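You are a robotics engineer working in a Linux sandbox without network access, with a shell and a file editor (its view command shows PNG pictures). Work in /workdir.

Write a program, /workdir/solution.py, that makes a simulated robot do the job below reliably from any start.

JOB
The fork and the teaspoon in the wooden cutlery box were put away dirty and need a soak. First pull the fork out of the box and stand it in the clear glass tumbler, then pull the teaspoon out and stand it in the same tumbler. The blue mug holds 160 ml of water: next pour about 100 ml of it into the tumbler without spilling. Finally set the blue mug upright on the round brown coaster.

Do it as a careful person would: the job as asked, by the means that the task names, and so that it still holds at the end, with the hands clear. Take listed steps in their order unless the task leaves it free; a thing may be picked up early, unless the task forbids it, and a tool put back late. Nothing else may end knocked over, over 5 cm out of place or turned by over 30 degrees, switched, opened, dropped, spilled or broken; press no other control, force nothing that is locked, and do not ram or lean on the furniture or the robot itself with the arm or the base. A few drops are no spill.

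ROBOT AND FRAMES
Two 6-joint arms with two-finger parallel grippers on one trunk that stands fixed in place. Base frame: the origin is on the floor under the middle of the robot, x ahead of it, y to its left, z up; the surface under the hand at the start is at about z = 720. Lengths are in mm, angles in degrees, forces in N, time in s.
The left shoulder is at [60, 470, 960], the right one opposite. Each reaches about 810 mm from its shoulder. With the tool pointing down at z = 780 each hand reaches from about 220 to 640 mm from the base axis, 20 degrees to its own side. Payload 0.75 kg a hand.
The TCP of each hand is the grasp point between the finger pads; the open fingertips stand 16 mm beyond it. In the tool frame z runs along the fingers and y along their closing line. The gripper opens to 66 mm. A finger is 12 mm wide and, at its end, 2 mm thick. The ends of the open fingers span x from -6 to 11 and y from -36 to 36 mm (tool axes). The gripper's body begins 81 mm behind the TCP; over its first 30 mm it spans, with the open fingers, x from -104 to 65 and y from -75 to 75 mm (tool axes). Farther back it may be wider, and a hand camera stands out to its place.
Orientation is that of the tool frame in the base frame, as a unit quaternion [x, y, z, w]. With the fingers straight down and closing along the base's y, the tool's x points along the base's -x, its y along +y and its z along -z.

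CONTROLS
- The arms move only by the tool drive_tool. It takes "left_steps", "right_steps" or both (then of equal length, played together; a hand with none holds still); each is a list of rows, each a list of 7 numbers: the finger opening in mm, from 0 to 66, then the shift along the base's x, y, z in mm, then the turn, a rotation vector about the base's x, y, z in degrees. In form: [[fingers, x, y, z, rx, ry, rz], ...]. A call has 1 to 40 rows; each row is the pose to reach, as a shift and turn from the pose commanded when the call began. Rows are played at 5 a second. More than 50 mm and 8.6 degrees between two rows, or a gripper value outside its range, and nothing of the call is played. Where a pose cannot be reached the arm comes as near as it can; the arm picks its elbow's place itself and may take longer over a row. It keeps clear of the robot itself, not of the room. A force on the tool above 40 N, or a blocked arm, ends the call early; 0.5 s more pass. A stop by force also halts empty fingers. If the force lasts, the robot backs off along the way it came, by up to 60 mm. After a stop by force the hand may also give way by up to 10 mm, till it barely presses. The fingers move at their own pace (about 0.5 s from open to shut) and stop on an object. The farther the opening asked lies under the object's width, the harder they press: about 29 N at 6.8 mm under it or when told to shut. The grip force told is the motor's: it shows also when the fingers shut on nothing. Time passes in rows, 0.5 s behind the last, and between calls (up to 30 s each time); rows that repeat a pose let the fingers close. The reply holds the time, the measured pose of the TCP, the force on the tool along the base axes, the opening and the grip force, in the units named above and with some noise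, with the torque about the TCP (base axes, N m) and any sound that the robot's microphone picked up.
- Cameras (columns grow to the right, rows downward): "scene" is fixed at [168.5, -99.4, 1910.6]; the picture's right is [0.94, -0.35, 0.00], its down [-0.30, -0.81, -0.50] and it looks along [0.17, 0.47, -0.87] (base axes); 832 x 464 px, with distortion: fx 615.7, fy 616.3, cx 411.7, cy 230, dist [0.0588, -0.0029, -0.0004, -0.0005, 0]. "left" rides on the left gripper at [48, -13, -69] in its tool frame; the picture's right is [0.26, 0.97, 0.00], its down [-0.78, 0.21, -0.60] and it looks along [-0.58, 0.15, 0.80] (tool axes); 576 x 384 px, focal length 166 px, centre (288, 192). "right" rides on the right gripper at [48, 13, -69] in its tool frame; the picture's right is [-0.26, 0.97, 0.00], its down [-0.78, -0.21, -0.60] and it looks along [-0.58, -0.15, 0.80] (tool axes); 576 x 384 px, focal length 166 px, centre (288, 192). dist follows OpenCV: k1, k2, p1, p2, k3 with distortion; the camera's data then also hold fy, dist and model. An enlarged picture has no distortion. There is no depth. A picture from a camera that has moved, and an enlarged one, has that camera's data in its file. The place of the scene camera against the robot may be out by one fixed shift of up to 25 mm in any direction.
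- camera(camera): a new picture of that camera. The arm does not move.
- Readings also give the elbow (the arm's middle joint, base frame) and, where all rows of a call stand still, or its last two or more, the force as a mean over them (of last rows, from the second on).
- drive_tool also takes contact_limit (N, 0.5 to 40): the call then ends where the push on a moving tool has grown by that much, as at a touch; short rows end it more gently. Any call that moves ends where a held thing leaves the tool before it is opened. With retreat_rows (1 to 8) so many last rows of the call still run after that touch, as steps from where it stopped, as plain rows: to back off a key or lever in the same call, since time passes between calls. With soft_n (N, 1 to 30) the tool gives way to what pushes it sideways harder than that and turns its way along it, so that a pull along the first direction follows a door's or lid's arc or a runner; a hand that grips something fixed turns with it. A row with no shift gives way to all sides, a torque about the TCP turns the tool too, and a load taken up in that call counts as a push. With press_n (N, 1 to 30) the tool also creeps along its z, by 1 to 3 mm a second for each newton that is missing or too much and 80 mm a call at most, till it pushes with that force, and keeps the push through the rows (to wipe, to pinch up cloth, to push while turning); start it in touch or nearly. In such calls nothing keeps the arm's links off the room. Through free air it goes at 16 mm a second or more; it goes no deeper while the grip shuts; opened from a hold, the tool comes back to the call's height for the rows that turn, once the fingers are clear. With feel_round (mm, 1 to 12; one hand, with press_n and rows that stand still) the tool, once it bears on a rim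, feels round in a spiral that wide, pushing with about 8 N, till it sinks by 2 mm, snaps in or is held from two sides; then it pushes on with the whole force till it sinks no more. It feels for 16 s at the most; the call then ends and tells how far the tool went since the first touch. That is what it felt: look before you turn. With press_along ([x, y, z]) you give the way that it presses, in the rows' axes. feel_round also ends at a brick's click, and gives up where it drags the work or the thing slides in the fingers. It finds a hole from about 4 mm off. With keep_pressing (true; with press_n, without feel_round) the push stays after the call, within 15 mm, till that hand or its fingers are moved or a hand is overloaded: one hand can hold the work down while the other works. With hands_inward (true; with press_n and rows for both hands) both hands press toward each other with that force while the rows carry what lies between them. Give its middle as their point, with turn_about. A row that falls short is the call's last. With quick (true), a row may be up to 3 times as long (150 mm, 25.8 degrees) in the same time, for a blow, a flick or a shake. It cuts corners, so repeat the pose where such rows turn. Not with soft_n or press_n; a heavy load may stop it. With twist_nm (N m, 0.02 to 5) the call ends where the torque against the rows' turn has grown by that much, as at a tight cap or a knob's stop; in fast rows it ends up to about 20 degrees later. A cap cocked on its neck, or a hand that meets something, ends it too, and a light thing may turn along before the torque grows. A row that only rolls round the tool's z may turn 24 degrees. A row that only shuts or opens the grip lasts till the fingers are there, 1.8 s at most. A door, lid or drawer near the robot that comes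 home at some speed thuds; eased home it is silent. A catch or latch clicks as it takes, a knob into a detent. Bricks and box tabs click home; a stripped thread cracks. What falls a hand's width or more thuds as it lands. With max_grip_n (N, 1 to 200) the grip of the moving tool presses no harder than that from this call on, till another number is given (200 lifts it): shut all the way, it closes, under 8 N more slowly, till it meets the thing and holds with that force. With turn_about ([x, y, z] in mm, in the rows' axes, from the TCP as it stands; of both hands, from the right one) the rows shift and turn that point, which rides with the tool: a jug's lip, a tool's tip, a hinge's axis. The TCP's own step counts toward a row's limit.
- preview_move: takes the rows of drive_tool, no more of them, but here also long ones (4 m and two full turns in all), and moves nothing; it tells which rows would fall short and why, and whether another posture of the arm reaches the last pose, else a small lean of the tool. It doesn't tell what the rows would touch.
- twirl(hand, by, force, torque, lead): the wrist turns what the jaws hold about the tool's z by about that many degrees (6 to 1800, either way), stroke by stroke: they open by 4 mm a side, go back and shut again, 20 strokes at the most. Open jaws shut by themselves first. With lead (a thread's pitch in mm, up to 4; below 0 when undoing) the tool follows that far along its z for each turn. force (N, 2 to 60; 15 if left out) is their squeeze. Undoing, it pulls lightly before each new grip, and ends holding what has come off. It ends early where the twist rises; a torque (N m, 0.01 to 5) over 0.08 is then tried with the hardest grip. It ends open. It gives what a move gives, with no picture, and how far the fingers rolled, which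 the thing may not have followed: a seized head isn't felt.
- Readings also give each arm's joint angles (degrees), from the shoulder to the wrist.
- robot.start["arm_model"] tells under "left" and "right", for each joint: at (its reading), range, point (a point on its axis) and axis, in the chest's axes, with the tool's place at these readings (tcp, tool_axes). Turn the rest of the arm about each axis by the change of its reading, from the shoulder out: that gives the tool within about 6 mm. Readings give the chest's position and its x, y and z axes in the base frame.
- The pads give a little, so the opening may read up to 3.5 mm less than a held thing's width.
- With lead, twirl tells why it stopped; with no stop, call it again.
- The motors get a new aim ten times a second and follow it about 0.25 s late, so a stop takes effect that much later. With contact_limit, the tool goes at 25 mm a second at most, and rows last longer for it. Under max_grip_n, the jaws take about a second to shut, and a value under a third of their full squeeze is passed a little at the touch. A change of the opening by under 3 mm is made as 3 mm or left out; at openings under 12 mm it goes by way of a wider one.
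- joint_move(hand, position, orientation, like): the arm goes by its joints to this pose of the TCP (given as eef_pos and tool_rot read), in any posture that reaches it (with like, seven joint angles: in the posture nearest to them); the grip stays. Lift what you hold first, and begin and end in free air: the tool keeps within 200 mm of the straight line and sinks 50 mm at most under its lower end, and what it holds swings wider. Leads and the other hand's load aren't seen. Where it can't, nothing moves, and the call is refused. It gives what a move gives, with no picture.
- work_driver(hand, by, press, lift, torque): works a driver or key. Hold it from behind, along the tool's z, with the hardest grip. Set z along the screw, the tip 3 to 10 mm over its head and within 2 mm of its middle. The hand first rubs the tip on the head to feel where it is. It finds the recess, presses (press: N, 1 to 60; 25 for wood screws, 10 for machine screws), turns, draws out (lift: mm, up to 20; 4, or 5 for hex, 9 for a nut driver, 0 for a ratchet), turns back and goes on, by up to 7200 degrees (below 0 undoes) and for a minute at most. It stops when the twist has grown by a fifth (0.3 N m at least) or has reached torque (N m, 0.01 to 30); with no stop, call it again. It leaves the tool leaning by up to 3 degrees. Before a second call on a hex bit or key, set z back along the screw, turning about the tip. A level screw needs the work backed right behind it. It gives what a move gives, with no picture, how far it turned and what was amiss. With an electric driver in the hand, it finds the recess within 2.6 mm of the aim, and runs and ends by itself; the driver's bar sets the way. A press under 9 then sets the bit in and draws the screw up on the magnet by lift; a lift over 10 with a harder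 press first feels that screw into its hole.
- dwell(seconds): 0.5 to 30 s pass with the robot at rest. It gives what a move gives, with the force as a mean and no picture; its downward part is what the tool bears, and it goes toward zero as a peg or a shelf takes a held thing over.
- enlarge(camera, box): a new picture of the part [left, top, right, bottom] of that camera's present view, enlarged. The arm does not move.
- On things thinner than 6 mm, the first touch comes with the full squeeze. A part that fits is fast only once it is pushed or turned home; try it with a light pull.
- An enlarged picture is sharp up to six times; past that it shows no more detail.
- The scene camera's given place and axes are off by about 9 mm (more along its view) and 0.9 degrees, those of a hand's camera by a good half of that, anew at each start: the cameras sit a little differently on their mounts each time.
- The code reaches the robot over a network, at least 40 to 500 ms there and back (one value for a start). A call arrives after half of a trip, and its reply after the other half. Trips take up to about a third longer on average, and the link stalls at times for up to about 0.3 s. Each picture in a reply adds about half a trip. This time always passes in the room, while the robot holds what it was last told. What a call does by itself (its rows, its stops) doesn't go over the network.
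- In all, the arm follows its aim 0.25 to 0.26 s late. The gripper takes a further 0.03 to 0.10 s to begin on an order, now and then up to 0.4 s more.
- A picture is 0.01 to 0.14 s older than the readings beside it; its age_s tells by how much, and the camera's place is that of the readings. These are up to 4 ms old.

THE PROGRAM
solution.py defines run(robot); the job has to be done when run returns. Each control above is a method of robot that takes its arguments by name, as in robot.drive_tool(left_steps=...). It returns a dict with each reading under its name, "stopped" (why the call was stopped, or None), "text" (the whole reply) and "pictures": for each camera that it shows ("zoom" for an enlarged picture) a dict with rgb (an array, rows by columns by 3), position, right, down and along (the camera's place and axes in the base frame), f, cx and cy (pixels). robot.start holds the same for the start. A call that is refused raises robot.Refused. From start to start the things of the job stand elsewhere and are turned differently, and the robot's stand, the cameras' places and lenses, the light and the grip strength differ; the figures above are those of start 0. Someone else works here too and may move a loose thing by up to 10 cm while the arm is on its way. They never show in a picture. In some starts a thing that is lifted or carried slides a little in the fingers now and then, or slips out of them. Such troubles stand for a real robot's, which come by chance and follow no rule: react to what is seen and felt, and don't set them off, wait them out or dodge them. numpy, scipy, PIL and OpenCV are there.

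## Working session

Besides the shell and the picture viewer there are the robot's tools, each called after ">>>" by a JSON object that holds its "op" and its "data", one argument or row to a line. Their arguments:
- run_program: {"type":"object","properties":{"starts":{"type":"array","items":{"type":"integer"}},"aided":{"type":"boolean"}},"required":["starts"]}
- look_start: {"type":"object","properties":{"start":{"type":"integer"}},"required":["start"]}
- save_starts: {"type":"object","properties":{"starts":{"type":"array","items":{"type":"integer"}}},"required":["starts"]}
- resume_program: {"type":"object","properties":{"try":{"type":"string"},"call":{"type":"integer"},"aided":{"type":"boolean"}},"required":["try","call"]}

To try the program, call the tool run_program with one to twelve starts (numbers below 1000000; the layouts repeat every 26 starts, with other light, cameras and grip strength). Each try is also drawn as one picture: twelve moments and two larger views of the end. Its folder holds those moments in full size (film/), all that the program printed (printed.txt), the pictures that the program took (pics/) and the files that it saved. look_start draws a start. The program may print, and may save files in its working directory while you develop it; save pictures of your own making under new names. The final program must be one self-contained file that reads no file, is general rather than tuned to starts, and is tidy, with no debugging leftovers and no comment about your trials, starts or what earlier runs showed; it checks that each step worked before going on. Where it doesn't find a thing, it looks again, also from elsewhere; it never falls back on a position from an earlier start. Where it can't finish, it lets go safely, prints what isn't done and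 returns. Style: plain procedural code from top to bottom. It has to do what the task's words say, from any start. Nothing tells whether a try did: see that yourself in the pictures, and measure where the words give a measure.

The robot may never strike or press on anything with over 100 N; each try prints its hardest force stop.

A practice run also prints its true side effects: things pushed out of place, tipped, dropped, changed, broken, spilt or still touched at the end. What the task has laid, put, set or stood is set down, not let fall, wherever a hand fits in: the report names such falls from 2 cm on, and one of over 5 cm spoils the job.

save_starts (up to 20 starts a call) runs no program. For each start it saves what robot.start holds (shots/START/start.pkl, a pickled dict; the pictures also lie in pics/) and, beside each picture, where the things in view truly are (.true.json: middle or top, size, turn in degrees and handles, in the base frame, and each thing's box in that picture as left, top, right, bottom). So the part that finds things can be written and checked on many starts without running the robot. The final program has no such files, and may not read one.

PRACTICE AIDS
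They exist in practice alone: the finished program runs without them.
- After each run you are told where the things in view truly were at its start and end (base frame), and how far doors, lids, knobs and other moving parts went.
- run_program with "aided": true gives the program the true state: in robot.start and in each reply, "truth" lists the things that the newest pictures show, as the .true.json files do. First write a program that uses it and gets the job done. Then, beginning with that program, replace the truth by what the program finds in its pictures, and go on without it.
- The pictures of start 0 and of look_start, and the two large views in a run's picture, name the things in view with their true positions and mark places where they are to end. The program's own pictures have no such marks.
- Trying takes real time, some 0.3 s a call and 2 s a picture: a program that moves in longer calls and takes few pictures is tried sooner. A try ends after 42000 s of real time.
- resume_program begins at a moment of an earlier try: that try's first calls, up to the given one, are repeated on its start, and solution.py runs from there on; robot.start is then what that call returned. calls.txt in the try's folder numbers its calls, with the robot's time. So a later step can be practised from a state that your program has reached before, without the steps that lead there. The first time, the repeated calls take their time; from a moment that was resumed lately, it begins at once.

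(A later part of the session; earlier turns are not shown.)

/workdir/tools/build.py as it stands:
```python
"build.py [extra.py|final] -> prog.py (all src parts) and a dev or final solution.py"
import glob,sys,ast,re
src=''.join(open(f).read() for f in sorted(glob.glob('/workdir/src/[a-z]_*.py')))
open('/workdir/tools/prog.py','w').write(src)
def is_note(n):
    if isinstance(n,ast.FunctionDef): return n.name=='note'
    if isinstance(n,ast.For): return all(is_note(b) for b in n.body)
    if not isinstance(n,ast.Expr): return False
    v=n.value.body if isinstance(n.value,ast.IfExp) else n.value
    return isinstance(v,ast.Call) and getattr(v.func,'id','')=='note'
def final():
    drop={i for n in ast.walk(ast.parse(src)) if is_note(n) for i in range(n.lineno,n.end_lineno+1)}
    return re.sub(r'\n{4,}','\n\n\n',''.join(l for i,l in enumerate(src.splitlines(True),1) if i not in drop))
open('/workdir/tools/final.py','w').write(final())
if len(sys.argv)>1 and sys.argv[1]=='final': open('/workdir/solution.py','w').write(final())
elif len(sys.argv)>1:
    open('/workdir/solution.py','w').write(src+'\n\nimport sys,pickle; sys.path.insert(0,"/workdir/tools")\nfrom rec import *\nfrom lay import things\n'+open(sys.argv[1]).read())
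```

>>> {"op": "run_program", "data": {
  "starts": [156,157,158,159,160,161,162,163,164,170,173,180]
}}

```text
start 156: the program ran to its end; ended at 399 s after 229 calls; force stops 0; side effects: none; picture: runs/055_start156/film.png
truly, at the start (base frame, mm): fork middle [621.0, 496.0, 804.0], turned 96.0 degrees; tumbler middle [307.0, 390.0, 766.0], turned -58.0 degrees; teaspoon middle [669.0, 487.0, 784.0], turned -86.0 degrees; mug middle [272.0, 622.0, 767.0], turned 57.0 degrees; coaster middle [447.0, 511.0, 723.0], turned 102.0 degrees; kettle lid middle [416.0, 215.0, 935.0], turned to -0.0 degrees (shut 0.0, open 82.0); kettle middle [394.0, 200.0, 835.0], turned -145.0 degrees; kettle switch middle [332.0, 156.0, 757.0], turned to -0.0 degrees (shut 0.0, open 14.0); kettle base middle [418.0, 217.0, 730.0], turned -85.0 degrees; lid middle [448.0, 777.0, 873.0], turned -75.0 degrees
truly, at the end (base frame, mm): fork middle [334.0, 376.0, 809.0], turned -37.0 degrees; tumbler middle [307.0, 390.0, 766.0], turned -58.0 degrees; teaspoon middle [298.0, 401.0, 788.0], turned -64.0 degrees; mug middle [457.0, 494.0, 773.0], turned -57.0 degrees; coaster middle [447.0, 511.0, 723.0], turned 102.0 degrees; kettle lid middle [416.0, 215.0, 935.0], turned to -0.0 degrees (shut 0.0, open 82.0); lid middle [448.0, 777.0, 873.0], turned -75.0 degrees; kettle middle [394.0, 200.0, 835.0], turned -145.0 degrees
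truly, parts that move: kettle lid turns from 0 (shut) to 82 (open) degrees: -0 at the start, -0 to -0 on the way, -0 at the end; kettle switch turns from 0 (shut) to 14 (open) degrees: -0 at the start, -0 to -0 on the way, -0 at the end
Stopping, since 127 ml were poured instead of 100. Not done: check the result.

start 157: the program ran to its end; ended at 597 s after 269 calls; force stops 0; side effects: none; picture: runs/055_start157/film.png
truly, at the start (base frame, mm): fork middle [577.0, -63.0, 804.0], turned 90.0 degrees; tumbler middle [265.0, -172.0, 766.0], turned 53.0 degrees; teaspoon middle [624.0, -77.0, 784.0], turned -92.0 degrees; mug middle [295.0, 115.0, 767.0], turned -154.0 degrees; coaster middle [451.0, -13.0, 723.0], turned -137.0 degrees; lid middle [432.0, 234.0, 873.0], turned -80.0 degrees; coffee jar middle [432.0, 234.0, 801.0], turned -80.0 degrees; kettle lid middle [346.0, -415.0, 935.0], turned to -0.0 degrees (shut 0.0, open 82.0); lid middle [462.0, 374.0, 930.0], turned -90.0 degrees; sugar bowl lid middle [577.0, 193.0, 796.0], turned -70.0 degrees; water bottle middle [462.0, 374.0, 826.0], turned -90.0 degrees; mug middle [282.0, 346.0, 767.0], turned -90.0 degrees; sugar bowl middle [577.0, 193.0, 752.0], turned -70.0 degrees; lid middle [587.0, 353.0, 827.0], turned -85.0 degrees; kettle middle [322.0, -428.0, 835.0], turned -150.0 degrees; cutlery box middle [600.0, -87.0, 767.0], turned -90.0 degrees
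truly, at the end (base frame, mm): fork middle [272.0, -143.0, 809.0], turned 66.0 degrees; tumbler middle [265.0, -172.0, 766.0], turned 53.0 degrees; teaspoon middle [252.0, -184.0, 790.0], turned 4.0 degrees; mug middle [437.0, 0.0, 773.0], turned 132.0 degrees; coaster middle [451.0, -13.0, 723.0], turned -137.0 degrees; kettle lid middle [346.0, -415.0, 935.0], turned to -0.0 degrees (shut 0.0, open 82.0); lid middle [462.0, 374.0, 930.0], turned -90.0 degrees; kettle middle [322.0, -428.0, 835.0], turned -150.0 degrees; lid middle [432.0, 234.0, 873.0], turned -80.0 degrees; water bottle middle [462.0, 374.0, 826.0], turned -90.0 degrees; mug middle [282.0, 346.0, 767.0], turned -90.0 degrees; kettle base middle [348.0, -413.0, 730.0], turned -90.0 degrees; lid middle [587.0, 353.0, 827.0], turned -85.0 degrees; coffee jar middle [432.0, 234.0, 801.0], turned -80.0 degrees
truly, parts that move: kettle lid turns from 0 (shut) to 82 (open) degrees: -0 at the start, -0 to -0 on the way, -0 at the end; kettle switch turns from 0 (shut) to 14 (open) degrees: -0 at the start, -0 to -0 on the way, -0 at the end
The job is done: about 99 ml were poured.

start 158: the program ran to its end; ended at 348 s after 192 calls; force stops 0; side effects: none; picture: runs/055_start158/film.png
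truly, at the start (base frame, mm): fork middle [588.0, -307.0, 804.0], turned 85.0 degrees; tumbler middle [276.0, -310.0, 766.0], turned 177.0 degrees; teaspoon middle [634.0, -325.0, 784.0], turned -97.0 degrees; mug middle [330.0, -91.0, 767.0], turned -180.0 degrees; coaster middle [459.0, -224.0, 723.0], turned -176.0 degrees; kettle lid middle [339.0, -493.0, 935.0], turned to -0.0 degrees (shut 0.0, open 82.0); lid middle [470.0, 2.0, 873.0], turned -85.0 degrees; kettle middle [315.0, -504.0, 835.0], turned -155.0 degrees; lid middle [513.0, 138.0, 930.0], turned -95.0 degrees; coffee jar middle [470.0, 2.0, 801.0], turned -85.0 degrees; mug middle [331.0, 127.0, 767.0], turned -95.0 degrees; kettle switch middle [245.0, -536.0, 757.0], turned to -0.0 degrees (shut 0.0, open 14.0); kettle base middle [342.0, -491.0, 730.0], turned -95.0 degrees; water bottle middle [513.0, 138.0, 826.0], turned -95.0 degrees; sugar bowl lid middle [611.0, -52.0, 796.0], turned -75.0 degrees; cutlery box middle [609.0, -333.0, 767.0], turned -95.0 degrees
truly, at the end (base frame, mm): fork middle [248.0, -320.0, 809.0], turned -151.0 degrees; tumbler middle [277.0, -309.0, 766.0], turned 177.0 degrees; teaspoon middle [278.0, -295.0, 788.0], turned -74.0 degrees; mug middle [477.0, -226.0, 773.0], turned -11.0 degrees; coaster middle [459.0, -224.0, 723.0], turned -176.0 degrees; kettle lid middle [339.0, -493.0, 935.0], turned to -0.0 degrees (shut 0.0, open 82.0); kettle middle [315.0, -504.0, 835.0], turned -155.0 degrees; kettle switch middle [245.0, -536.0, 757.0], turned to -0.0 degrees (shut 0.0, open 14.0); kettle base middle [342.0, -491.0, 730.0], turned -95.0 degrees; lid middle [513.0, 138.0, 930.0], turned -95.0 degrees
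truly, parts that move: kettle lid turns from 0 (shut) to 82 (open) degrees: -0 at the start, -0 to -0 on the way, -0 at the end; kettle switch turns from 0 (shut) to 14 (open) degrees: -0 at the start, -0 to -0 on the way, -0 at the end
The job is done: about 99 ml were poured.

start 159: the program ran to its end; ended at 465 s after 241 calls; force stops 0; side effects: none; picture: runs/055_start159/film.png
truly, at the start (base frame, mm): fork middle [623.0, -145.0, 804.0], turned 89.0 degrees; tumbler middle [276.0, -129.0, 766.0], turned 14.0 degrees; teaspoon middle [670.0, -159.0, 784.0], turned -92.0 degrees; mug middle [352.0, 88.0, 767.0], turned -93.0 degrees; coaster middle [416.0, -98.0, 723.0], turned -16.0 degrees; lid middle [481.0, 153.0, 873.0], turned -81.0 degrees; kettle lid middle [390.0, -317.0, 935.0], turned to -0.0 degrees (shut 0.0, open 82.0); coffee jar middle [481.0, 153.0, 801.0], turned -81.0 degrees; lid middle [513.0, 293.0, 930.0], turned -91.0 degrees; mug middle [333.0, 268.0, 767.0], turned -91.0 degrees; water bottle middle [513.0, 293.0, 826.0], turned -91.0 degrees; kettle middle [366.0, -329.0, 835.0], turned -151.0 degrees; sugar bowl lid middle [626.0, 111.0, 796.0], turned -71.0 degrees; sugar bowl middle [626.0, 111.0, 752.0], turned -71.0 degrees; lid middle [638.0, 271.0, 827.0], turned -86.0 degrees; tea tin middle [638.0, 271.0, 776.0], turned -86.0 degrees
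truly, at the end (base frame, mm): fork middle [253.0, -148.0, 809.0], turned -152.0 degrees; tumbler middle [276.0, -129.0, 766.0], turned 14.0 degrees; teaspoon middle [272.0, -113.0, 788.0], turned -110.0 degrees; mug middle [432.0, -88.0, 773.0], turned 32.0 degrees; coaster middle [416.0, -97.0, 723.0], turned -16.0 degrees; kettle lid middle [390.0, -317.0, 935.0], turned to -0.0 degrees (shut 0.0, open 82.0); lid middle [513.0, 293.0, 930.0], turned -91.0 degrees; kettle middle [366.0, -329.0, 835.0], turned -151.0 degrees; mug middle [333.0, 268.0, 767.0], turned -91.0 degrees; water bottle middle [513.0, 293.0, 826.0], turned -91.0 degrees; kettle base middle [392.0, -314.0, 730.0], turned -91.0 degrees; lid middle [481.0, 153.0, 873.0], turned -81.0 degrees
truly, parts that move: kettle lid turns from 0 (shut) to 82 (open) degrees: -0 at the start, -0 to -0 on the way, -0 at the end; kettle switch turns from 0 (shut) to 14 (open) degrees: -0 at the start, -0 to -0 on the way, -0 at the end
The job is done: about 100 ml were poured.

start 160: the program ran to its end; ended at 349 s after 193 calls; force stops 0; side effects: none; picture: runs/055_start160/film.png
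truly, at the start (base frame, mm): fork middle [584.0, -274.0, 804.0], turned 86.0 degrees; tumbler middle [260.0, -237.0, 766.0], turned 40.0 degrees; teaspoon middle [630.0, -292.0, 784.0], turned -96.0 degrees; mug middle [258.0, -11.0, 767.0], turned -73.0 degrees; coaster middle [425.0, -271.0, 723.0], turned 150.0 degrees; kettle lid middle [336.0, -489.0, 935.0], turned to -0.0 degrees (shut 0.0, open 82.0); lid middle [462.0, 33.0, 873.0], turned -85.0 degrees; coffee jar middle [462.0, 33.0, 801.0], turned -85.0 degrees; lid middle [503.0, 170.0, 930.0], turned -95.0 degrees; mug middle [322.0, 156.0, 767.0], turned -95.0 degrees; kettle middle [312.0, -500.0, 835.0], turned -155.0 degrees; water bottle middle [503.0, 170.0, 826.0], turned -95.0 degrees; sugar bowl lid middle [604.0, -19.0, 796.0], turned -75.0 degrees; kettle base middle [339.0, -487.0, 730.0], turned -95.0 degrees; lid middle [627.0, 140.0, 827.0], turned -90.0 degrees; sugar bowl middle [604.0, -19.0, 752.0], turned -75.0 degrees
truly, at the end (base frame, mm): fork middle [235.0, -258.0, 811.0], turned -119.0 degrees; tumbler middle [260.0, -237.0, 766.0], turned 40.0 degrees; teaspoon middle [262.0, -224.0, 788.0], turned -82.0 degrees; mug middle [442.0, -272.0, 773.0], turned -1.0 degrees; coaster middle [426.0, -271.0, 723.0], turned 150.0 degrees; kettle lid middle [336.0, -489.0, 935.0], turned to -0.0 degrees (shut 0.0, open 82.0); kettle middle [312.0, -500.0, 835.0], turned -155.0 degrees; kettle switch middle [243.0, -533.0, 757.0], turned to -0.0 degrees (shut 0.0, open 14.0); kettle base middle [339.0, -487.0, 730.0], turned -95.0 degrees; lid middle [503.0, 170.0, 930.0], turned -95.0 degrees
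truly, parts that move: kettle lid turns from 0 (shut) to 82 (open) degrees: -0 at the start, -0 to -0 on the way, -0 at the end; kettle switch turns from 0 (shut) to 14 (open) degrees: -0 at the start, -0 to -0 on the way, -0 at the end
The job is done: about 101 ml were poured.

start 161: the program ran to its end; ended at 536 s after 246 calls; force stops 0; side effects: none; picture: runs/055_start161/film.png
truly, at the start (base frame, mm): fork middle [602.0, -111.0, 804.0], turned 96.0 degrees; tumbler middle [303.0, -107.0, 766.0], turned -179.0 degrees; teaspoon middle [651.0, -120.0, 784.0], turned -86.0 degrees; mug middle [258.0, 127.0, 767.0], turned -164.0 degrees; coaster middle [413.0, -35.0, 723.0], turned 107.0 degrees; kettle lid middle [396.0, -364.0, 935.0], turned to -0.0 degrees (shut 0.0, open 82.0); lid middle [427.0, 169.0, 873.0], turned -74.0 degrees; kettle middle [374.0, -379.0, 835.0], turned -144.0 degrees; lid middle [443.0, 311.0, 930.0], turned -84.0 degrees; coffee jar middle [427.0, 169.0, 801.0], turned -74.0 degrees; kettle switch middle [313.0, -424.0, 757.0], turned to -0.0 degrees (shut 0.0, open 14.0); kettle base middle [399.0, -362.0, 730.0], turned -84.0 degrees; mug middle [267.0, 265.0, 767.0], turned -84.0 degrees; water bottle middle [443.0, 311.0, 826.0], turned -84.0 degrees; cutlery box middle [628.0, -132.0, 767.0], turned -84.0 degrees; sugar bowl lid middle [576.0, 144.0, 796.0], turned -64.0 degrees
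truly, at the end (base frame, mm): fork middle [285.0, -132.0, 809.0], turned -136.0 degrees; tumbler middle [303.0, -107.0, 766.0], turned -179.0 degrees; teaspoon middle [314.0, -101.0, 787.0], turned -156.0 degrees; mug middle [428.0, -24.0, 773.0], turned 40.0 degrees; coaster middle [413.0, -35.0, 723.0], turned 107.0 degrees; kettle lid middle [396.0, -364.0, 935.0], turned to -0.0 degrees (shut 0.0, open 82.0); lid middle [443.0, 311.0, 930.0], turned -84.0 degrees; kettle middle [374.0, -379.0, 835.0], turned -144.0 degrees; water bottle middle [443.0, 311.0, 826.0], turned -84.0 degrees; lid middle [427.0, 169.0, 873.0], turned -74.0 degrees; mug middle [267.0, 265.0, 767.0], turned -84.0 degrees; kettle base middle [399.0, -362.0, 730.0], turned -84.0 degrees; lid middle [570.0, 304.0, 827.0], turned -79.0 degrees
truly, parts that move: kettle lid turns from 0 (shut) to 82 (open) degrees: -0 at the start, -0 to -0 on the way, -0 at the end; kettle switch turns from 0 (shut) to 14 (open) degrees: -0 at the start, -0 to -0 on the way, -0 at the end
The job is done: about 105 ml were poured.

start 162: the program ran to its end; ended at 343 s after 191 calls; force stops 0; side effects: none; picture: runs/055_start162/film.png
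truly, at the start (base frame, mm): fork middle [565.0, -181.0, 804.0], turned 96.0 degrees; tumbler middle [332.0, -227.0, 766.0], turned 113.0 degrees; teaspoon middle [613.0, -189.0, 784.0], turned -86.0 degrees; mug middle [280.0, -48.0, 767.0], turned 100.0 degrees; coaster middle [400.0, -64.0, 723.0], turned 87.0 degrees; lid middle [390.0, 99.0, 873.0], turned -74.0 degrees; kettle lid middle [357.0, -411.0, 935.0], turned to -0.0 degrees (shut 0.0, open 82.0); coffee jar middle [390.0, 99.0, 801.0], turned -74.0 degrees; lid middle [405.0, 241.0, 930.0], turned -84.0 degrees; kettle middle [335.0, -426.0, 835.0], turned -144.0 degrees; mug middle [229.0, 195.0, 767.0], turned -84.0 degrees; water bottle middle [405.0, 241.0, 826.0], turned -84.0 degrees; sugar bowl lid middle [538.0, 74.0, 796.0], turned -64.0 degrees; sugar bowl middle [538.0, 74.0, 752.0], turned -64.0 degrees; lid middle [532.0, 234.0, 827.0], turned -79.0 degrees; kettle base middle [359.0, -409.0, 730.0], turned -84.0 degrees
truly, at the end (base frame, mm): fork middle [322.0, -256.0, 809.0], turned -117.0 degrees; tumbler middle [332.0, -227.0, 766.0], turned 113.0 degrees; teaspoon middle [346.0, -223.0, 786.0], turned 178.0 degrees; mug middle [417.0, -69.0, 773.0], turned -20.0 degrees; coaster middle [400.0, -64.0, 723.0], turned 87.0 degrees; kettle lid middle [357.0, -411.0, 935.0], turned to -0.0 degrees (shut 0.0, open 82.0); lid middle [405.0, 241.0, 930.0], turned -84.0 degrees; kettle middle [335.0, -426.0, 835.0], turned -144.0 degrees; water bottle middle [405.0, 241.0, 826.0], turned -84.0 degrees; kettle base middle [359.0, -409.0, 730.0], turned -84.0 degrees; lid middle [532.0, 234.0, 827.0], turned -79.0 degrees
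truly, parts that move: kettle lid turns from 0 (shut) to 82 (open) degrees: -0 at the start, -0 to -0 on the way, -0 at the end; kettle switch turns from 0 (shut) to 14 (open) degrees: -0 at the start, -0 to -0 on the way, -0 at the end
The job is done: about 93 ml were poured.

start 163: the program ran to its end; ended at 384 s after 185 calls; force stops 0; side effects: none; picture: runs/055_start163/film.png
truly, at the start (base frame, mm): fork middle [609.0, -193.0, 804.0], turned 95.0 degrees; tumbler middle [295.0, -243.0, 766.0], turned 10.0 degrees; teaspoon middle [657.0, -203.0, 784.0], turned -87.0 degrees; mug middle [297.0, 37.0, 767.0], turned 111.0 degrees; coaster middle [485.0, -207.0, 723.0], turned 12.0 degrees; lid middle [441.0, 91.0, 873.0], turned -76.0 degrees; kettle lid middle [398.0, -456.0, 935.0], turned to -0.0 degrees (shut 0.0, open 82.0); coffee jar middle [441.0, 91.0, 801.0], turned -76.0 degrees; lid middle [460.0, 233.0, 930.0], turned -86.0 degrees; mug middle [283.0, 192.0, 767.0], turned -86.0 degrees; water bottle middle [460.0, 233.0, 826.0], turned -86.0 degrees; kettle middle [376.0, -470.0, 835.0], turned -146.0 degrees; sugar bowl lid middle [589.0, 63.0, 796.0], turned -66.0 degrees; sugar bowl middle [589.0, 63.0, 752.0], turned -66.0 degrees; lid middle [586.0, 223.0, 827.0], turned -81.0 degrees; kettle base middle [401.0, -453.0, 730.0], turned -86.0 degrees
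truly, at the end (base frame, mm): fork middle [297.0, -213.0, 809.0], turned 95.0 degrees; tumbler middle [295.0, -243.0, 766.0], turned 10.0 degrees; teaspoon middle [283.0, -230.0, 789.0], turned -83.0 degrees; mug middle [501.0, -220.0, 773.0], turned -40.0 degrees; coaster middle [485.0, -207.0, 723.0], turned 12.0 degrees; kettle lid middle [398.0, -456.0, 935.0], turned to -0.0 degrees (shut 0.0, open 82.0); kettle middle [376.0, -470.0, 835.0], turned -146.0 degrees; lid middle [460.0, 233.0, 930.0], turned -86.0 degrees; kettle base middle [401.0, -453.0, 730.0], turned -86.0 degrees; water bottle middle [460.0, 233.0, 826.0], turned -86.0 degrees
truly, parts that move: kettle lid turns from 0 (shut) to 82 (open) degrees: -0 at the start, -0 to -0 on the way, -0 at the end; kettle switch turns from 0 (shut) to 14 (open) degrees: -0 at the start, -0 to -0 on the way, -0 at the end
The job is done: about 104 ml were poured.

start 164: the program ran to its end; ended at 355 s after 189 calls; force stops 0; side effects: none; picture: runs/055_start164/film.png
truly, at the start (base frame, mm): fork middle [572.0, -134.0, 804.0], turned 85.0 degrees; tumbler middle [451.0, -161.0, 766.0], turned 78.0 degrees; teaspoon middle [617.0, -152.0, 784.0], turned -97.0 degrees; mug middle [276.0, -6.0, 767.0], turned -66.0 degrees; coaster middle [429.0, -10.0, 723.0], turned 136.0 degrees; lid middle [454.0, 174.0, 873.0], turned -85.0 degrees; coffee jar middle [454.0, 174.0, 801.0], turned -85.0 degrees; kettle lid middle [310.0, -451.0, 935.0], turned to -0.0 degrees (shut 0.0, open 82.0); lid middle [496.0, 311.0, 930.0], turned -95.0 degrees; sugar bowl lid middle [594.0, 121.0, 796.0], turned -75.0 degrees; water bottle middle [496.0, 311.0, 826.0], turned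 -95.0 degrees; sugar bowl middle [594.0, 121.0, 752.0], turned -75.0 degrees; mug middle [315.0, 300.0, 767.0], turned -95.0 degrees; cutlery box middle [592.0, -160.0, 767.0], turned -95.0 degrees; lid middle [619.0, 280.0, 827.0], turned -90.0 degrees; kettle middle [286.0, -462.0, 835.0], turned -153.0 degrees
truly, at the end (base frame, mm): fork middle [424.0, -176.0, 809.0], turned -161.0 degrees; tumbler middle [451.0, -161.0, 766.0], turned 78.0 degrees; teaspoon middle [468.0, -158.0, 787.0], turned 155.0 degrees; mug middle [436.0, -25.0, 773.0], turned -53.0 degrees; coaster middle [429.0, -10.0, 723.0], turned 136.0 degrees; kettle lid middle [310.0, -451.0, 935.0], turned to -0.0 degrees (shut 0.0, open 82.0); lid middle [496.0, 311.0, 930.0], turned -95.0 degrees; kettle middle [286.0, -462.0, 835.0], turned -153.0 degrees; kettle switch middle [219.0, -497.0, 757.0], turned to 0.0 degrees (shut 0.0, open 14.0); mug middle [315.0, 300.0, 767.0], turned -95.0 degrees; kettle base middle [314.0, -446.0, 730.0], turned -95.0 degrees; water bottle middle [496.0, 311.0, 826.0], turned -95.0 degrees; lid middle [454.0, 174.0, 873.0], turned -85.0 degrees
truly, parts that move: kettle lid turns from 0 (shut) to 82 (open) degrees: -0 at the start, -0 to -0 on the way, -0 at the end; kettle switch turns from 0 (shut) to 14 (open) degrees: 0 at the start, 0 to 0 on the way, 0 at the end
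The job is done: about 96 ml were poured.

start 170: the program ran to its end; ended at 468 s after 239 calls; force stops 0; side effects: none; picture: runs/055_start170/film.png
truly, at the start (base frame, mm): fork middle [584.0, -160.0, 804.0], turned 92.0 degrees; tumbler middle [326.0, -133.0, 766.0], turned -153.0 degrees; teaspoon middle [631.0, -172.0, 784.0], turned -90.0 degrees; mug middle [243.0, 78.0, 767.0], turned -111.0 degrees; coaster middle [472.0, -159.0, 723.0], turned -55.0 degrees; kettle lid middle [361.0, -400.0, 935.0], turned to -0.0 degrees (shut 0.0, open 82.0); lid middle [428.0, 132.0, 873.0], turned -78.0 degrees; lid middle [453.0, 273.0, 930.0], turned -88.0 degrees; kettle middle [338.0, -413.0, 835.0], turned -148.0 degrees; coffee jar middle [428.0, 132.0, 801.0], turned -78.0 degrees; mug middle [274.0, 239.0, 767.0], turned -88.0 degrees; water bottle middle [453.0, 273.0, 826.0], turned -88.0 degrees; kettle base middle [364.0, -398.0, 730.0], turned -88.0 degrees; sugar bowl lid middle [574.0, 97.0, 796.0], turned -68.0 degrees; cutlery box middle [608.0, -183.0, 767.0], turned -88.0 degrees; lid middle [579.0, 257.0, 827.0], turned -83.0 degrees
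truly, at the end (base frame, mm): fork middle [308.0, -158.0, 809.0], turned -135.0 degrees; tumbler middle [326.0, -133.0, 766.0], turned -153.0 degrees; teaspoon middle [333.0, -119.0, 788.0], turned -147.0 degrees; mug middle [481.0, -175.0, 773.0], turned -58.0 degrees; coaster middle [472.0, -159.0, 723.0], turned -55.0 degrees; kettle lid middle [361.0, -400.0, 935.0], turned to -0.0 degrees (shut 0.0, open 82.0); lid middle [453.0, 273.0, 930.0], turned -88.0 degrees; kettle middle [338.0, -413.0, 835.0], turned -148.0 degrees; water bottle middle [453.0, 273.0, 826.0], turned -88.0 degrees; kettle base middle [364.0, -398.0, 730.0], turned -88.0 degrees; mug middle [274.0, 239.0, 767.0], turned -88.0 degrees; lid middle [428.0, 132.0, 873.0], turned -78.0 degrees
truly, parts that move: kettle lid turns from 0 (shut) to 82 (open) degrees: -0 at the start, -0 to -0 on the way, -0 at the end; kettle switch turns from 0 (shut) to 14 (open) degrees: -0 at the start, -0 to -0 on the way, -0 at the end
The job is done: about 105 ml were poured.

start 173: the program ran to its end; ended at 367 s after 192 calls; force stops 0; side effects: none; picture: runs/055_start173/film.png
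truly, at the start (base frame, mm): fork middle [587.0, -173.0, 804.0], turned 89.0 degrees; tumbler middle [234.0, -227.0, 766.0], turned 61.0 degrees; teaspoon middle [633.0, -188.0, 784.0], turned -93.0 degrees; mug middle [283.0, 47.0, 767.0], turned -177.0 degrees; coaster middle [459.0, -63.0, 723.0], turned 52.0 degrees; lid middle [448.0, 126.0, 873.0], turned -81.0 degrees; kettle lid middle [350.0, -432.0, 935.0], turned to -0.0 degrees (shut 0.0, open 82.0); coffee jar middle [448.0, 126.0, 801.0], turned -81.0 degrees; lid middle [481.0, 265.0, 930.0], turned -91.0 degrees; kettle middle [326.0, -444.0, 835.0], turned -151.0 degrees; sugar bowl lid middle [592.0, 83.0, 796.0], turned -71.0 degrees; water bottle middle [481.0, 265.0, 826.0], turned -91.0 degrees; mug middle [301.0, 242.0, 767.0], turned -91.0 degrees; sugar bowl middle [592.0, 83.0, 752.0], turned -71.0 degrees; lid middle [606.0, 242.0, 827.0], turned -86.0 degrees; kettle base middle [352.0, -430.0, 730.0], turned -91.0 degrees
truly, at the end (base frame, mm): fork middle [219.0, -253.0, 809.0], turned -131.0 degrees; tumbler middle [234.0, -227.0, 766.0], turned 61.0 degrees; teaspoon middle [238.0, -213.0, 788.0], turned -125.0 degrees; mug middle [447.0, -52.0, 773.0], turned 141.0 degrees; coaster middle [460.0, -62.0, 723.0], turned 52.0 degrees; kettle lid middle [350.0, -432.0, 935.0], turned to -0.0 degrees (shut 0.0, open 82.0); kettle middle [326.0, -444.0, 835.0], turned -151.0 degrees; lid middle [481.0, 265.0, 930.0], turned -91.0 degrees; kettle switch middle [259.0, -480.0, 757.0], turned to -0.0 degrees (shut 0.0, open 14.0); kettle base middle [352.0, -430.0, 730.0], turned -91.0 degrees; water bottle middle [481.0, 265.0, 826.0], turned -91.0 degrees; mug middle [301.0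, 242.0, 767.0], turned -91.0 degrees
truly, parts that move: kettle lid turns from 0 (shut) to 82 (open) degrees: -0 at the start, -0 to -0 on the way, -0 at the end; kettle switch turns from 0 (shut) to 14 (open) degrees: -0 at the start, -0 to -0 on the way, -0 at the end
The job is done: about 109 ml were poured.

start 180: the program ran to its end; ended at 543 s after 281 calls; force stops 0; side effects: none; picture: runs/055_start180/film.png
truly, at the start (base frame, mm): fork middle [609.0, -156.0, 804.0], turned 90.0 degrees; tumbler middle [339.0, -121.0, 766.0], turned 136.0 degrees; teaspoon middle [656.0, -170.0, 784.0], turned -92.0 degrees; mug middle [269.0, 114.0, 767.0], turned -86.0 degrees; coaster middle [479.0, 24.0, 723.0], turned 177.0 degrees; kettle lid middle [378.0, -316.0, 935.0], turned to -0.0 degrees (shut 0.0, open 82.0); lid middle [463.0, 140.0, 873.0], turned -80.0 degrees; lid middle [493.0, 280.0, 930.0], turned -90.0 degrees; kettle middle [355.0, -328.0, 835.0], turned -150.0 degrees; coffee jar middle [463.0, 140.0, 801.0], turned -80.0 degrees; mug middle [313.0, 253.0, 767.0], turned -90.0 degrees; water bottle middle [493.0, 280.0, 826.0], turned -90.0 degrees; kettle base middle [381.0, -314.0, 730.0], turned -90.0 degrees; sugar bowl lid middle [608.0, 100.0, 796.0], turned -70.0 degrees; lid middle [618.0, 260.0, 827.0], turned -85.0 degrees; sugar bowl middle [608.0, 100.0, 752.0], turned -70.0 degrees
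truly, at the end (base frame, mm): fork middle [353.0, -147.0, 809.0], turned -53.0 degrees; tumbler middle [339.0, -121.0, 766.0], turned 137.0 degrees; teaspoon middle [353.0, -100.0, 795.0], turned -123.0 degrees; mug middle [483.0, 44.0, 773.0], turned 72.0 degrees; coaster middle [479.0, 24.0, 723.0], turned 177.0 degrees; kettle lid middle [378.0, -316.0, 935.0], turned to -0.0 degrees (shut 0.0, open 82.0); lid middle [493.0, 280.0, 930.0], turned -90.0 degrees; kettle middle [355.0, -328.0, 835.0], turned -150.0 degrees; mug middle [313.0, 253.0, 767.0], turned -90.0 degrees; water bottle middle [493.0, 280.0, 826.0], turned -90.0 degrees; kettle base middle [381.0, -314.0, 730.0], turned -90.0 degrees; lid middle [463.0, 140.0, 873.0], turned -80.0 degrees
truly, parts that move: kettle lid turns from 0 (shut) to 82 (open) degrees: -0 at the start, -0 to -0 on the way, -0 at the end; kettle switch turns from 0 (shut) to 14 (open) degrees: -0 at the start, -0 to -0 on the way, -0 at the end
Stopping, since 123 ml were poured instead of 100. Not done: check the result.
```

```bash
cd /workdir; cat v/t61.py; ls runs/055_start156 runs/055_start156/pics | tail -50 | grep -v json | tr '\n' ' '; cat tools/calls.py; cat tools/rec.py; grep -c . runs/055_start156/calls.txt; sed -n 175,178p runs/055_start156/calls.txt | cut -c1-300
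```

```text
"t61.py RUN: water level in the tumbler from the last pictures of a (final) run"
import sys,json; sys.path.insert(0,'/workdir/tools')
from dbg import *
take_hand('right')
bore=lambda z:33.5+(z-11)*4/80
def ml(z): h=np.linspace(11,z,50); return np.trapezoid(np.pi*bore(h)**2,h)/1000
ims,labs=[],[]
for d in sorted(glob.glob('/workdir/runs/%s_start*'%sys.argv[1])):
    fs=sorted(glob.glob(d+'/pics/*_zoom.json')); res=[]; zs=np.arange(24,56,.25); tot=0; keep=[]
    for f in (fs[-2],fs[-4]):
        j=json.load(open(f)); j['rgb']=cv2.imread(f[:-4]+'png')[:,:,::-1]
        q=np.array([0,0,90,0,60,0.]); p=dict(j,joints=q,balance=np.ones(3),lens=undo(forward(q)[0])@camera_pose(j))
        C=camera_pose(j); ray=axes(C)@[(288-j['cx'])/j['f'],(192-j['cy'])/j['f'],1]
        g=pose(place(C)+ray*(770-C[2,3])/ray[2]-50*Z)
        T,s=fit([p],tumbler_outline,g,[7,7,10,3,3,.01],tries=30000,pivot=pose(70*Z))
        sc=np.array([np.maximum(agreement(p,*strokes(p,undo(C)@T,ring(bore(z),z,count=121)),1.0),0).mean() for z in zs])
        res.append('fit %.2f z %.1f (%.2f) %.0f ml'%(s,zs[sc.argmax()],sc.max(),ml(zs[sc.argmax()]))); keep.append((sc.max(),p,T,zs[sc.argmax()]))
    _,p,T,z=max(keep,key=lambda k:k[0])
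    ims.append(draw(p,T,ring(bore(z),z,count=25))[20:364,110:466]); labs.append(d.split('start')[1]+' %.0f ml'%ml(z))
    print(d.split('start')[1],res,open(d+'/printed.txt').read().strip()[-28:])
show(ims,4,1.15,labs)
172_zoom.png 177_zoom.png 179_zoom.png 186_zoom.png 188_zoom.png 191_zoom.png 193_zoom.png 197_zoom.png 201_zoom.png 205_zoom.png 210_zoom.png 215_zoom.png 219_zoom.png 223_zoom.png 226_zoom.png 230_zoom.png 235_zoom.png 239_zoom.png 242_zoom.png 245_zoom.png 256_zoom.png 259_zoom.png 261_zoom.png 264_zoom.png 266_zoom.png import sys; sys.path.insert(0,'/workdir/tools')
from dbg import *
t=tape('/workdir/runs/'+sys.argv[1]); h=sys.argv[4] if len(sys.argv)>4 else 'right'
for i in range(int(sys.argv[2]),min(len(t),int(sys.argv[3])+1)):
    n,k,r=t[i]
    if isinstance(r,str): print(i,n,r); continue
    if h+'_force' not in r: continue
    rows=np.array(k.get(h+'_steps',[[0]*7]))
    print(i,n[:5],'t%.0f'%r['time_s'],len(rows),rows[-1],np.array(r[h+'_eef_pos']),'F',np.array(r[h+'_force']),'w',r[h+'_grip_width'],np.array(r[h+'_joint angles'])[[0,1,3,4,5,6]].round())
"dev wrapper: records every call and reply; replays them offline"
import pickle, types, numpy as np, time
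np.set_printoptions(precision=1,suppress=True,linewidth=200)
def notes(r): return [l for l in r.get('text','').split('\n') if l and not l.startswith(('left_','right_','chest','time','left joints','right joints','picture','Picture'))]
class Rec:
    def __init__(s,robot):
        s.robot=robot; s.start=robot.start; s.Refused=robot.Refused; s.f=open('tape.pkl','wb'); pickle.dump(robot.start,s.f); s.n=0; s.seen={}; [s.seen.setdefault(x['name'],[]).append(np.array(x['centre'])) for x in robot.start.get('truth',[])]
    def __getattr__(s,name):
        def call(**kw):
            try: r=getattr(s.robot,name)(**kw)
            except s.Refused as e:
                pickle.dump((name,kw,str(e)),s.f); s.f.flush(); raise
            s.n+=1; pickle.dump((name,kw,{k:v for k,v in r.items() if k!='pictures'}),s.f); s.f.flush()
            for x in r.get('truth',[]):
                c=np.array(x['centre']); olds=s.seen.setdefault(x['name'],[]); i=np.argmin([np.linalg.norm(o-c) for o in olds]) if olds else -1
                if i<0 or (x['name'] in('mug','lid') and np.linalg.norm(olds[i]-c)>125 and len(olds)<(2 if x['name']=='mug' else 3)): olds.append(c)
                elif np.linalg.norm(olds[i]-c)>4:
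                    if x['name']!=s.held(): s.say('   TRUTH c%d'%s.n,x['name'],olds[i],'->',c,x.get('yaw'))
                    olds[i]=c
            if name=='drive_tool' and (r['stopped'] or 'out of reach' in r['text']): s.say('   [c%d t=%.0f]'%(s.n,r['time_s']),notes(r)[-1][:110])
            return r
        return call
def tape(d):
    f=open(d+'/tape.pkl','rb'); out=[]
    while True:
        try: out.append(pickle.load(f))
        except Exception: return out
class Play:
    class Refused(Exception): pass
    def __init__(s,d):
        s.t=tape(d); s.start=s.t[0]; s.n=0
    def __getattr__(s,name):
        def call(**kw):
            s.n+=1; n,k,r=s.t[s.n]
            if n!=name: raise SystemExit('diverged at %d: %s vs %s'%(s.n,name,n))
            if isinstance(r,str): raise s.Refused(r)
            return r
        return call
229
175 297.6 s drive_tool
176 298.7 s dwell
177 298.7 s enlarge
178 301.6 s drive_tool
```

```bash
cd /workdir && python3 v/t61.py 055
```

```text
156 ['fit 0.63 z 43.5 (0.45) 120 ml', 'fit 0.68 z 42.8 (0.53) 117 ml']  Not done: check the result.
157 ['fit 0.50 z 39.0 (0.49) 103 ml', 'fit 0.66 z 40.0 (0.61) 107 ml'] ne: about 99 ml were poured.
158 ['fit 0.67 z 35.8 (0.49) 91 ml', 'fit 0.71 z 36.2 (0.56) 92 ml'] ne: about 99 ml were poured.
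159 ['fit 0.65 z 38.2 (0.76) 100 ml', 'fit 0.58 z 36.2 (0.51) 92 ml'] e: about 100 ml were poured.
160 ['fit 0.66 z 39.8 (0.68) 106 ml', 'fit 0.63 z 40.5 (0.61) 109 ml'] e: about 101 ml were poured.
161 ['fit 0.58 z 45.8 (0.50) 129 ml', 'fit 0.63 z 42.0 (0.71) 114 ml'] e: about 105 ml were poured.
162 ['fit 0.67 z 35.0 (0.58) 88 ml', 'fit 0.61 z 43.0 (0.66) 118 ml'] ne: about 93 ml were poured.
163 ['fit 0.64 z 39.5 (0.80) 105 ml', 'fit 0.63 z 37.0 (0.56) 95 ml'] e: about 104 ml were poured.
164 ['fit 0.65 z 41.5 (0.77) 113 ml', 'fit 0.68 z 39.5 (0.70) 105 ml'] ne: about 96 ml were poured.
170 ['fit 0.62 z 40.5 (0.61) 109 ml', 'fit 0.68 z 38.5 (0.50) 101 ml'] e: about 105 ml were poured.
173 ['fit 0.69 z 36.2 (0.51) 92 ml', 'fit 0.62 z 41.0 (0.62) 111 ml'] e: about 109 ml were poured.
180 ['fit 0.64 z 44.0 (0.46) 122 ml', 'fit 0.62 z 48.8 (0.62) 141 ml']  Not done: check the result.
```

View /workdir/v/a.png

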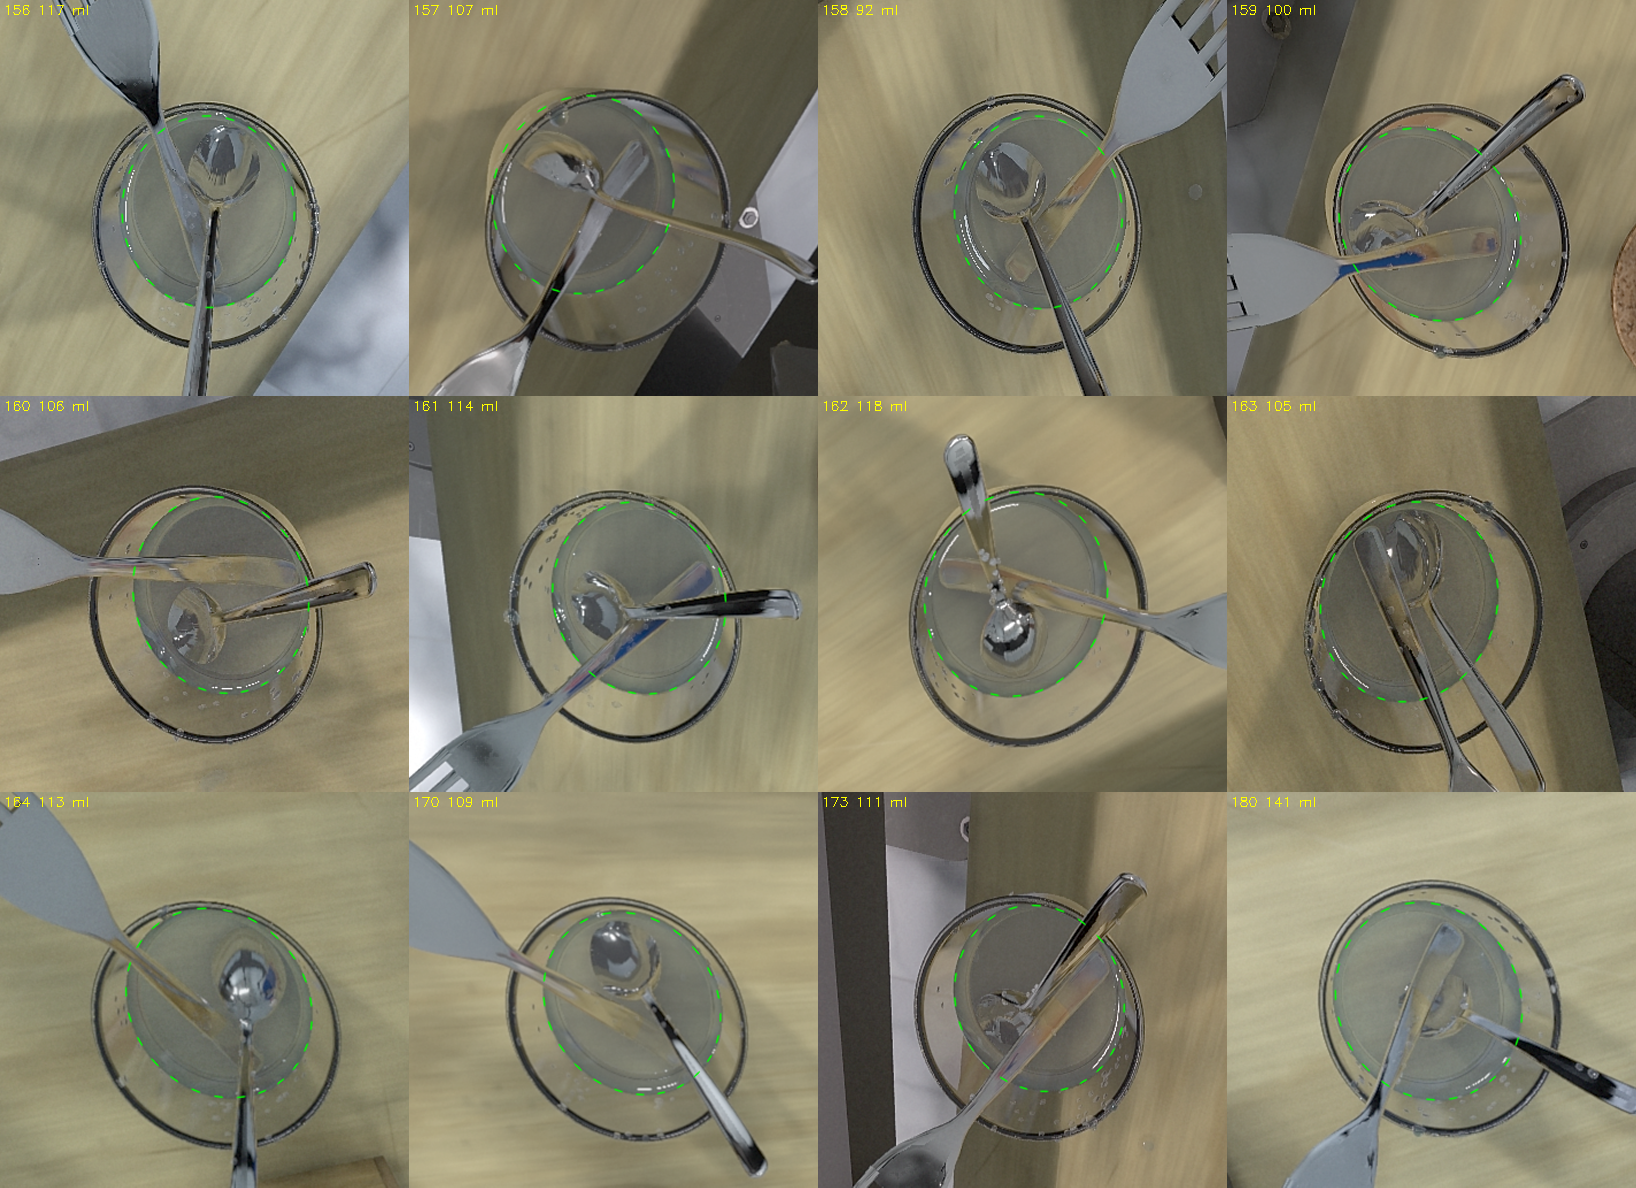

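```bash
cd /workdir && for s in 156 180 158; do echo == $s; awk '{printf "%s:%s%.1f ", $1, substr($4,1,2), $2-p; p=$2}' runs/055_start$s/calls.txt | tr ' ' '\n' | tail -$([ $s = 180 ] && echo 125 || echo 62) | head -45 | tr '\n' ' '; echo; ls runs/055_start$s/pics | grep zoom.png | tail -24 | cut -c1-3 | tr '\n' ' '; echo; done; cat runs/055_start156/pics/230_zoom.json | tr -d ' \n'
```

```text
== 156
168:dw1.1 169:en0.1 170:dr4.2 171:dw1.1 172:en0.1 173:dr3.7 174:dr1.1 175:dr2.0 176:dw1.1 177:en0.0 178:dr2.9 179:dr2.5 180:dw1.1 181:en0.1 182:dr9.1 183:dr5.5 184:dw1.1 185:en0.0 186:dr3.4 187:dw1.1 188:en0.1 189:dr4.0 190:dw1.1 191:en0.1 192:dr1.3 193:dr3.9 194:dw1.1 195:en0.0 196:dr1.3 197:dr4.0 198:dw1.1 199:en0.0 200:dr3.3 201:dr6.3 202:dw1.1 203:en0.1 204:dr4.5 205:dw1.1 206:en0.0 207:dw1.4 208:en0.0 209:dr2.2 210:dr1.4 211:dr2.5 212:dr2.6 
177 179 186 188 191 193 197 201 205 210 215 219 223 226 230 235 239 242 245 256 259 261 264 266 
== 180
157:en0.1 158:dr3.6 159:dr2.4 160:dw1.1 161:en0.1 162:dw1.5 163:en0.1 164:dr2.5 165:dr2.8 166:dr1.2 167:dr4.5 168:dw1.1 169:en0.0 170:dw1.3 171:en0.1 172:dr5.5 173:dw1.1 174:en0.1 175:dw1.2 176:en0.1 177:dr4.8 178:dw1.1 179:en0.1 180:dr1.3 181:dr6.1 182:dw1.1 183:en0.1 184:dr3.5 185:dw1.0 186:en0.1 187:dr3.7 188:dr2.3 189:dw1.0 190:en0.1 191:dr3.0 192:dr2.8 193:dw1.1 194:en0.1 195:dr8.8 196:dw1.0 197:en0.1 198:dr6.4 199:dw1.1 200:en0.1 201:dr5.6 
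220 225 229 232 236 239 242 244 248 252 256 261 273 277 280 285 289 292 305 310 315 317 320 322 
== 158
131:dr1.4 132:dr3.9 133:dw1.1 134:en0.2 135:dr3.7 136:dw1.1 137:en0.1 138:dr3.6 139:dr1.4 140:dr1.4 141:dr1.8 142:dr2.3 143:dw1.1 144:en0.1 145:dr3.1 146:dr2.8 147:dw1.1 148:en0.1 149:dr6.3 150:dw1.1 151:en0.1 152:dr5.1 153:dw1.1 154:en0.1 155:dw1.3 156:en0.2 157:dr3.9 158:dw1.1 159:en0.1 160:dr1.5 161:dr4.0 162:dw1.1 163:en0.2 164:dr3.7 165:dr4.1 166:dw1.2 167:en0.1 168:dr5.4 169:dw1.1 170:en0.2 171:dw1.2 172:en0.1 173:dr1.9 174:dr2.4 175:dr2.7 
139 141 148 151 154 156 160 164 168 175 180 183 187 189 192 196 201 205 207 217 220 222 226 228 
{"position":[332.2,346.4,948.1],"right":[-0.3037,-0.6494,0.6971],"down":[-0.397,0.7514,0.527],"along":[-0.8661,-0.1167,-0.4861],"f":184.0,"cx":319.6,"cy":213.1,"age_s":0.024}
```

```bash
cd /workdir && awk '{printf "%s:%s%.1f ", $1, substr($4,1,2), $2-p; p=$2}' runs/055_start180/calls.txt | tr ' ' '\n' | sed -n 200,235p | tr '\n' ' '; python3 - <<'E'
import cv2,numpy as np
rows=[]
for s,ns in ((156,(219,223,226,230)),(180,(242,244,248,252))):
    rows.append(np.hstack([cv2.putText(cv2.resize(cv2.imread('/workdir/runs/055_start%d/pics/%d_zoom.png'%(s,n)),None,fx=.7,fy=.7),'%d:%d'%(s,n),(5,20),0,.6,(0,255,255)) for n in ns]))
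cv2.imwrite('/workdir/v/a.png',np.vstack(rows))
E
python3 tools/build.py v/dev.py
```

```text
200:en0.1 201:dr5.6 202:dw1.1 203:en0.1 204:dr6.6 205:dw1.1 206:en0.0 207:dw1.2 208:en0.1 209:dr4.4 210:dw1.1 211:en0.1 212:dr1.4 213:dr4.0 214:dw1.1 215:en0.0 216:dr1.5 217:dr3.9 218:dw1.1 219:en0.1 220:dr3.4 221:dr7.2 222:dw1.1 223:en0.1 224:dr1.4 225:dr1.8 226:dr2.6 227:dr2.6 228:dr2.2 229:dr3.2 230:dr1.2 231:dr7.9 232:dr5.5 233:dw1.1 234:en0.0 235:dr1.4 
```

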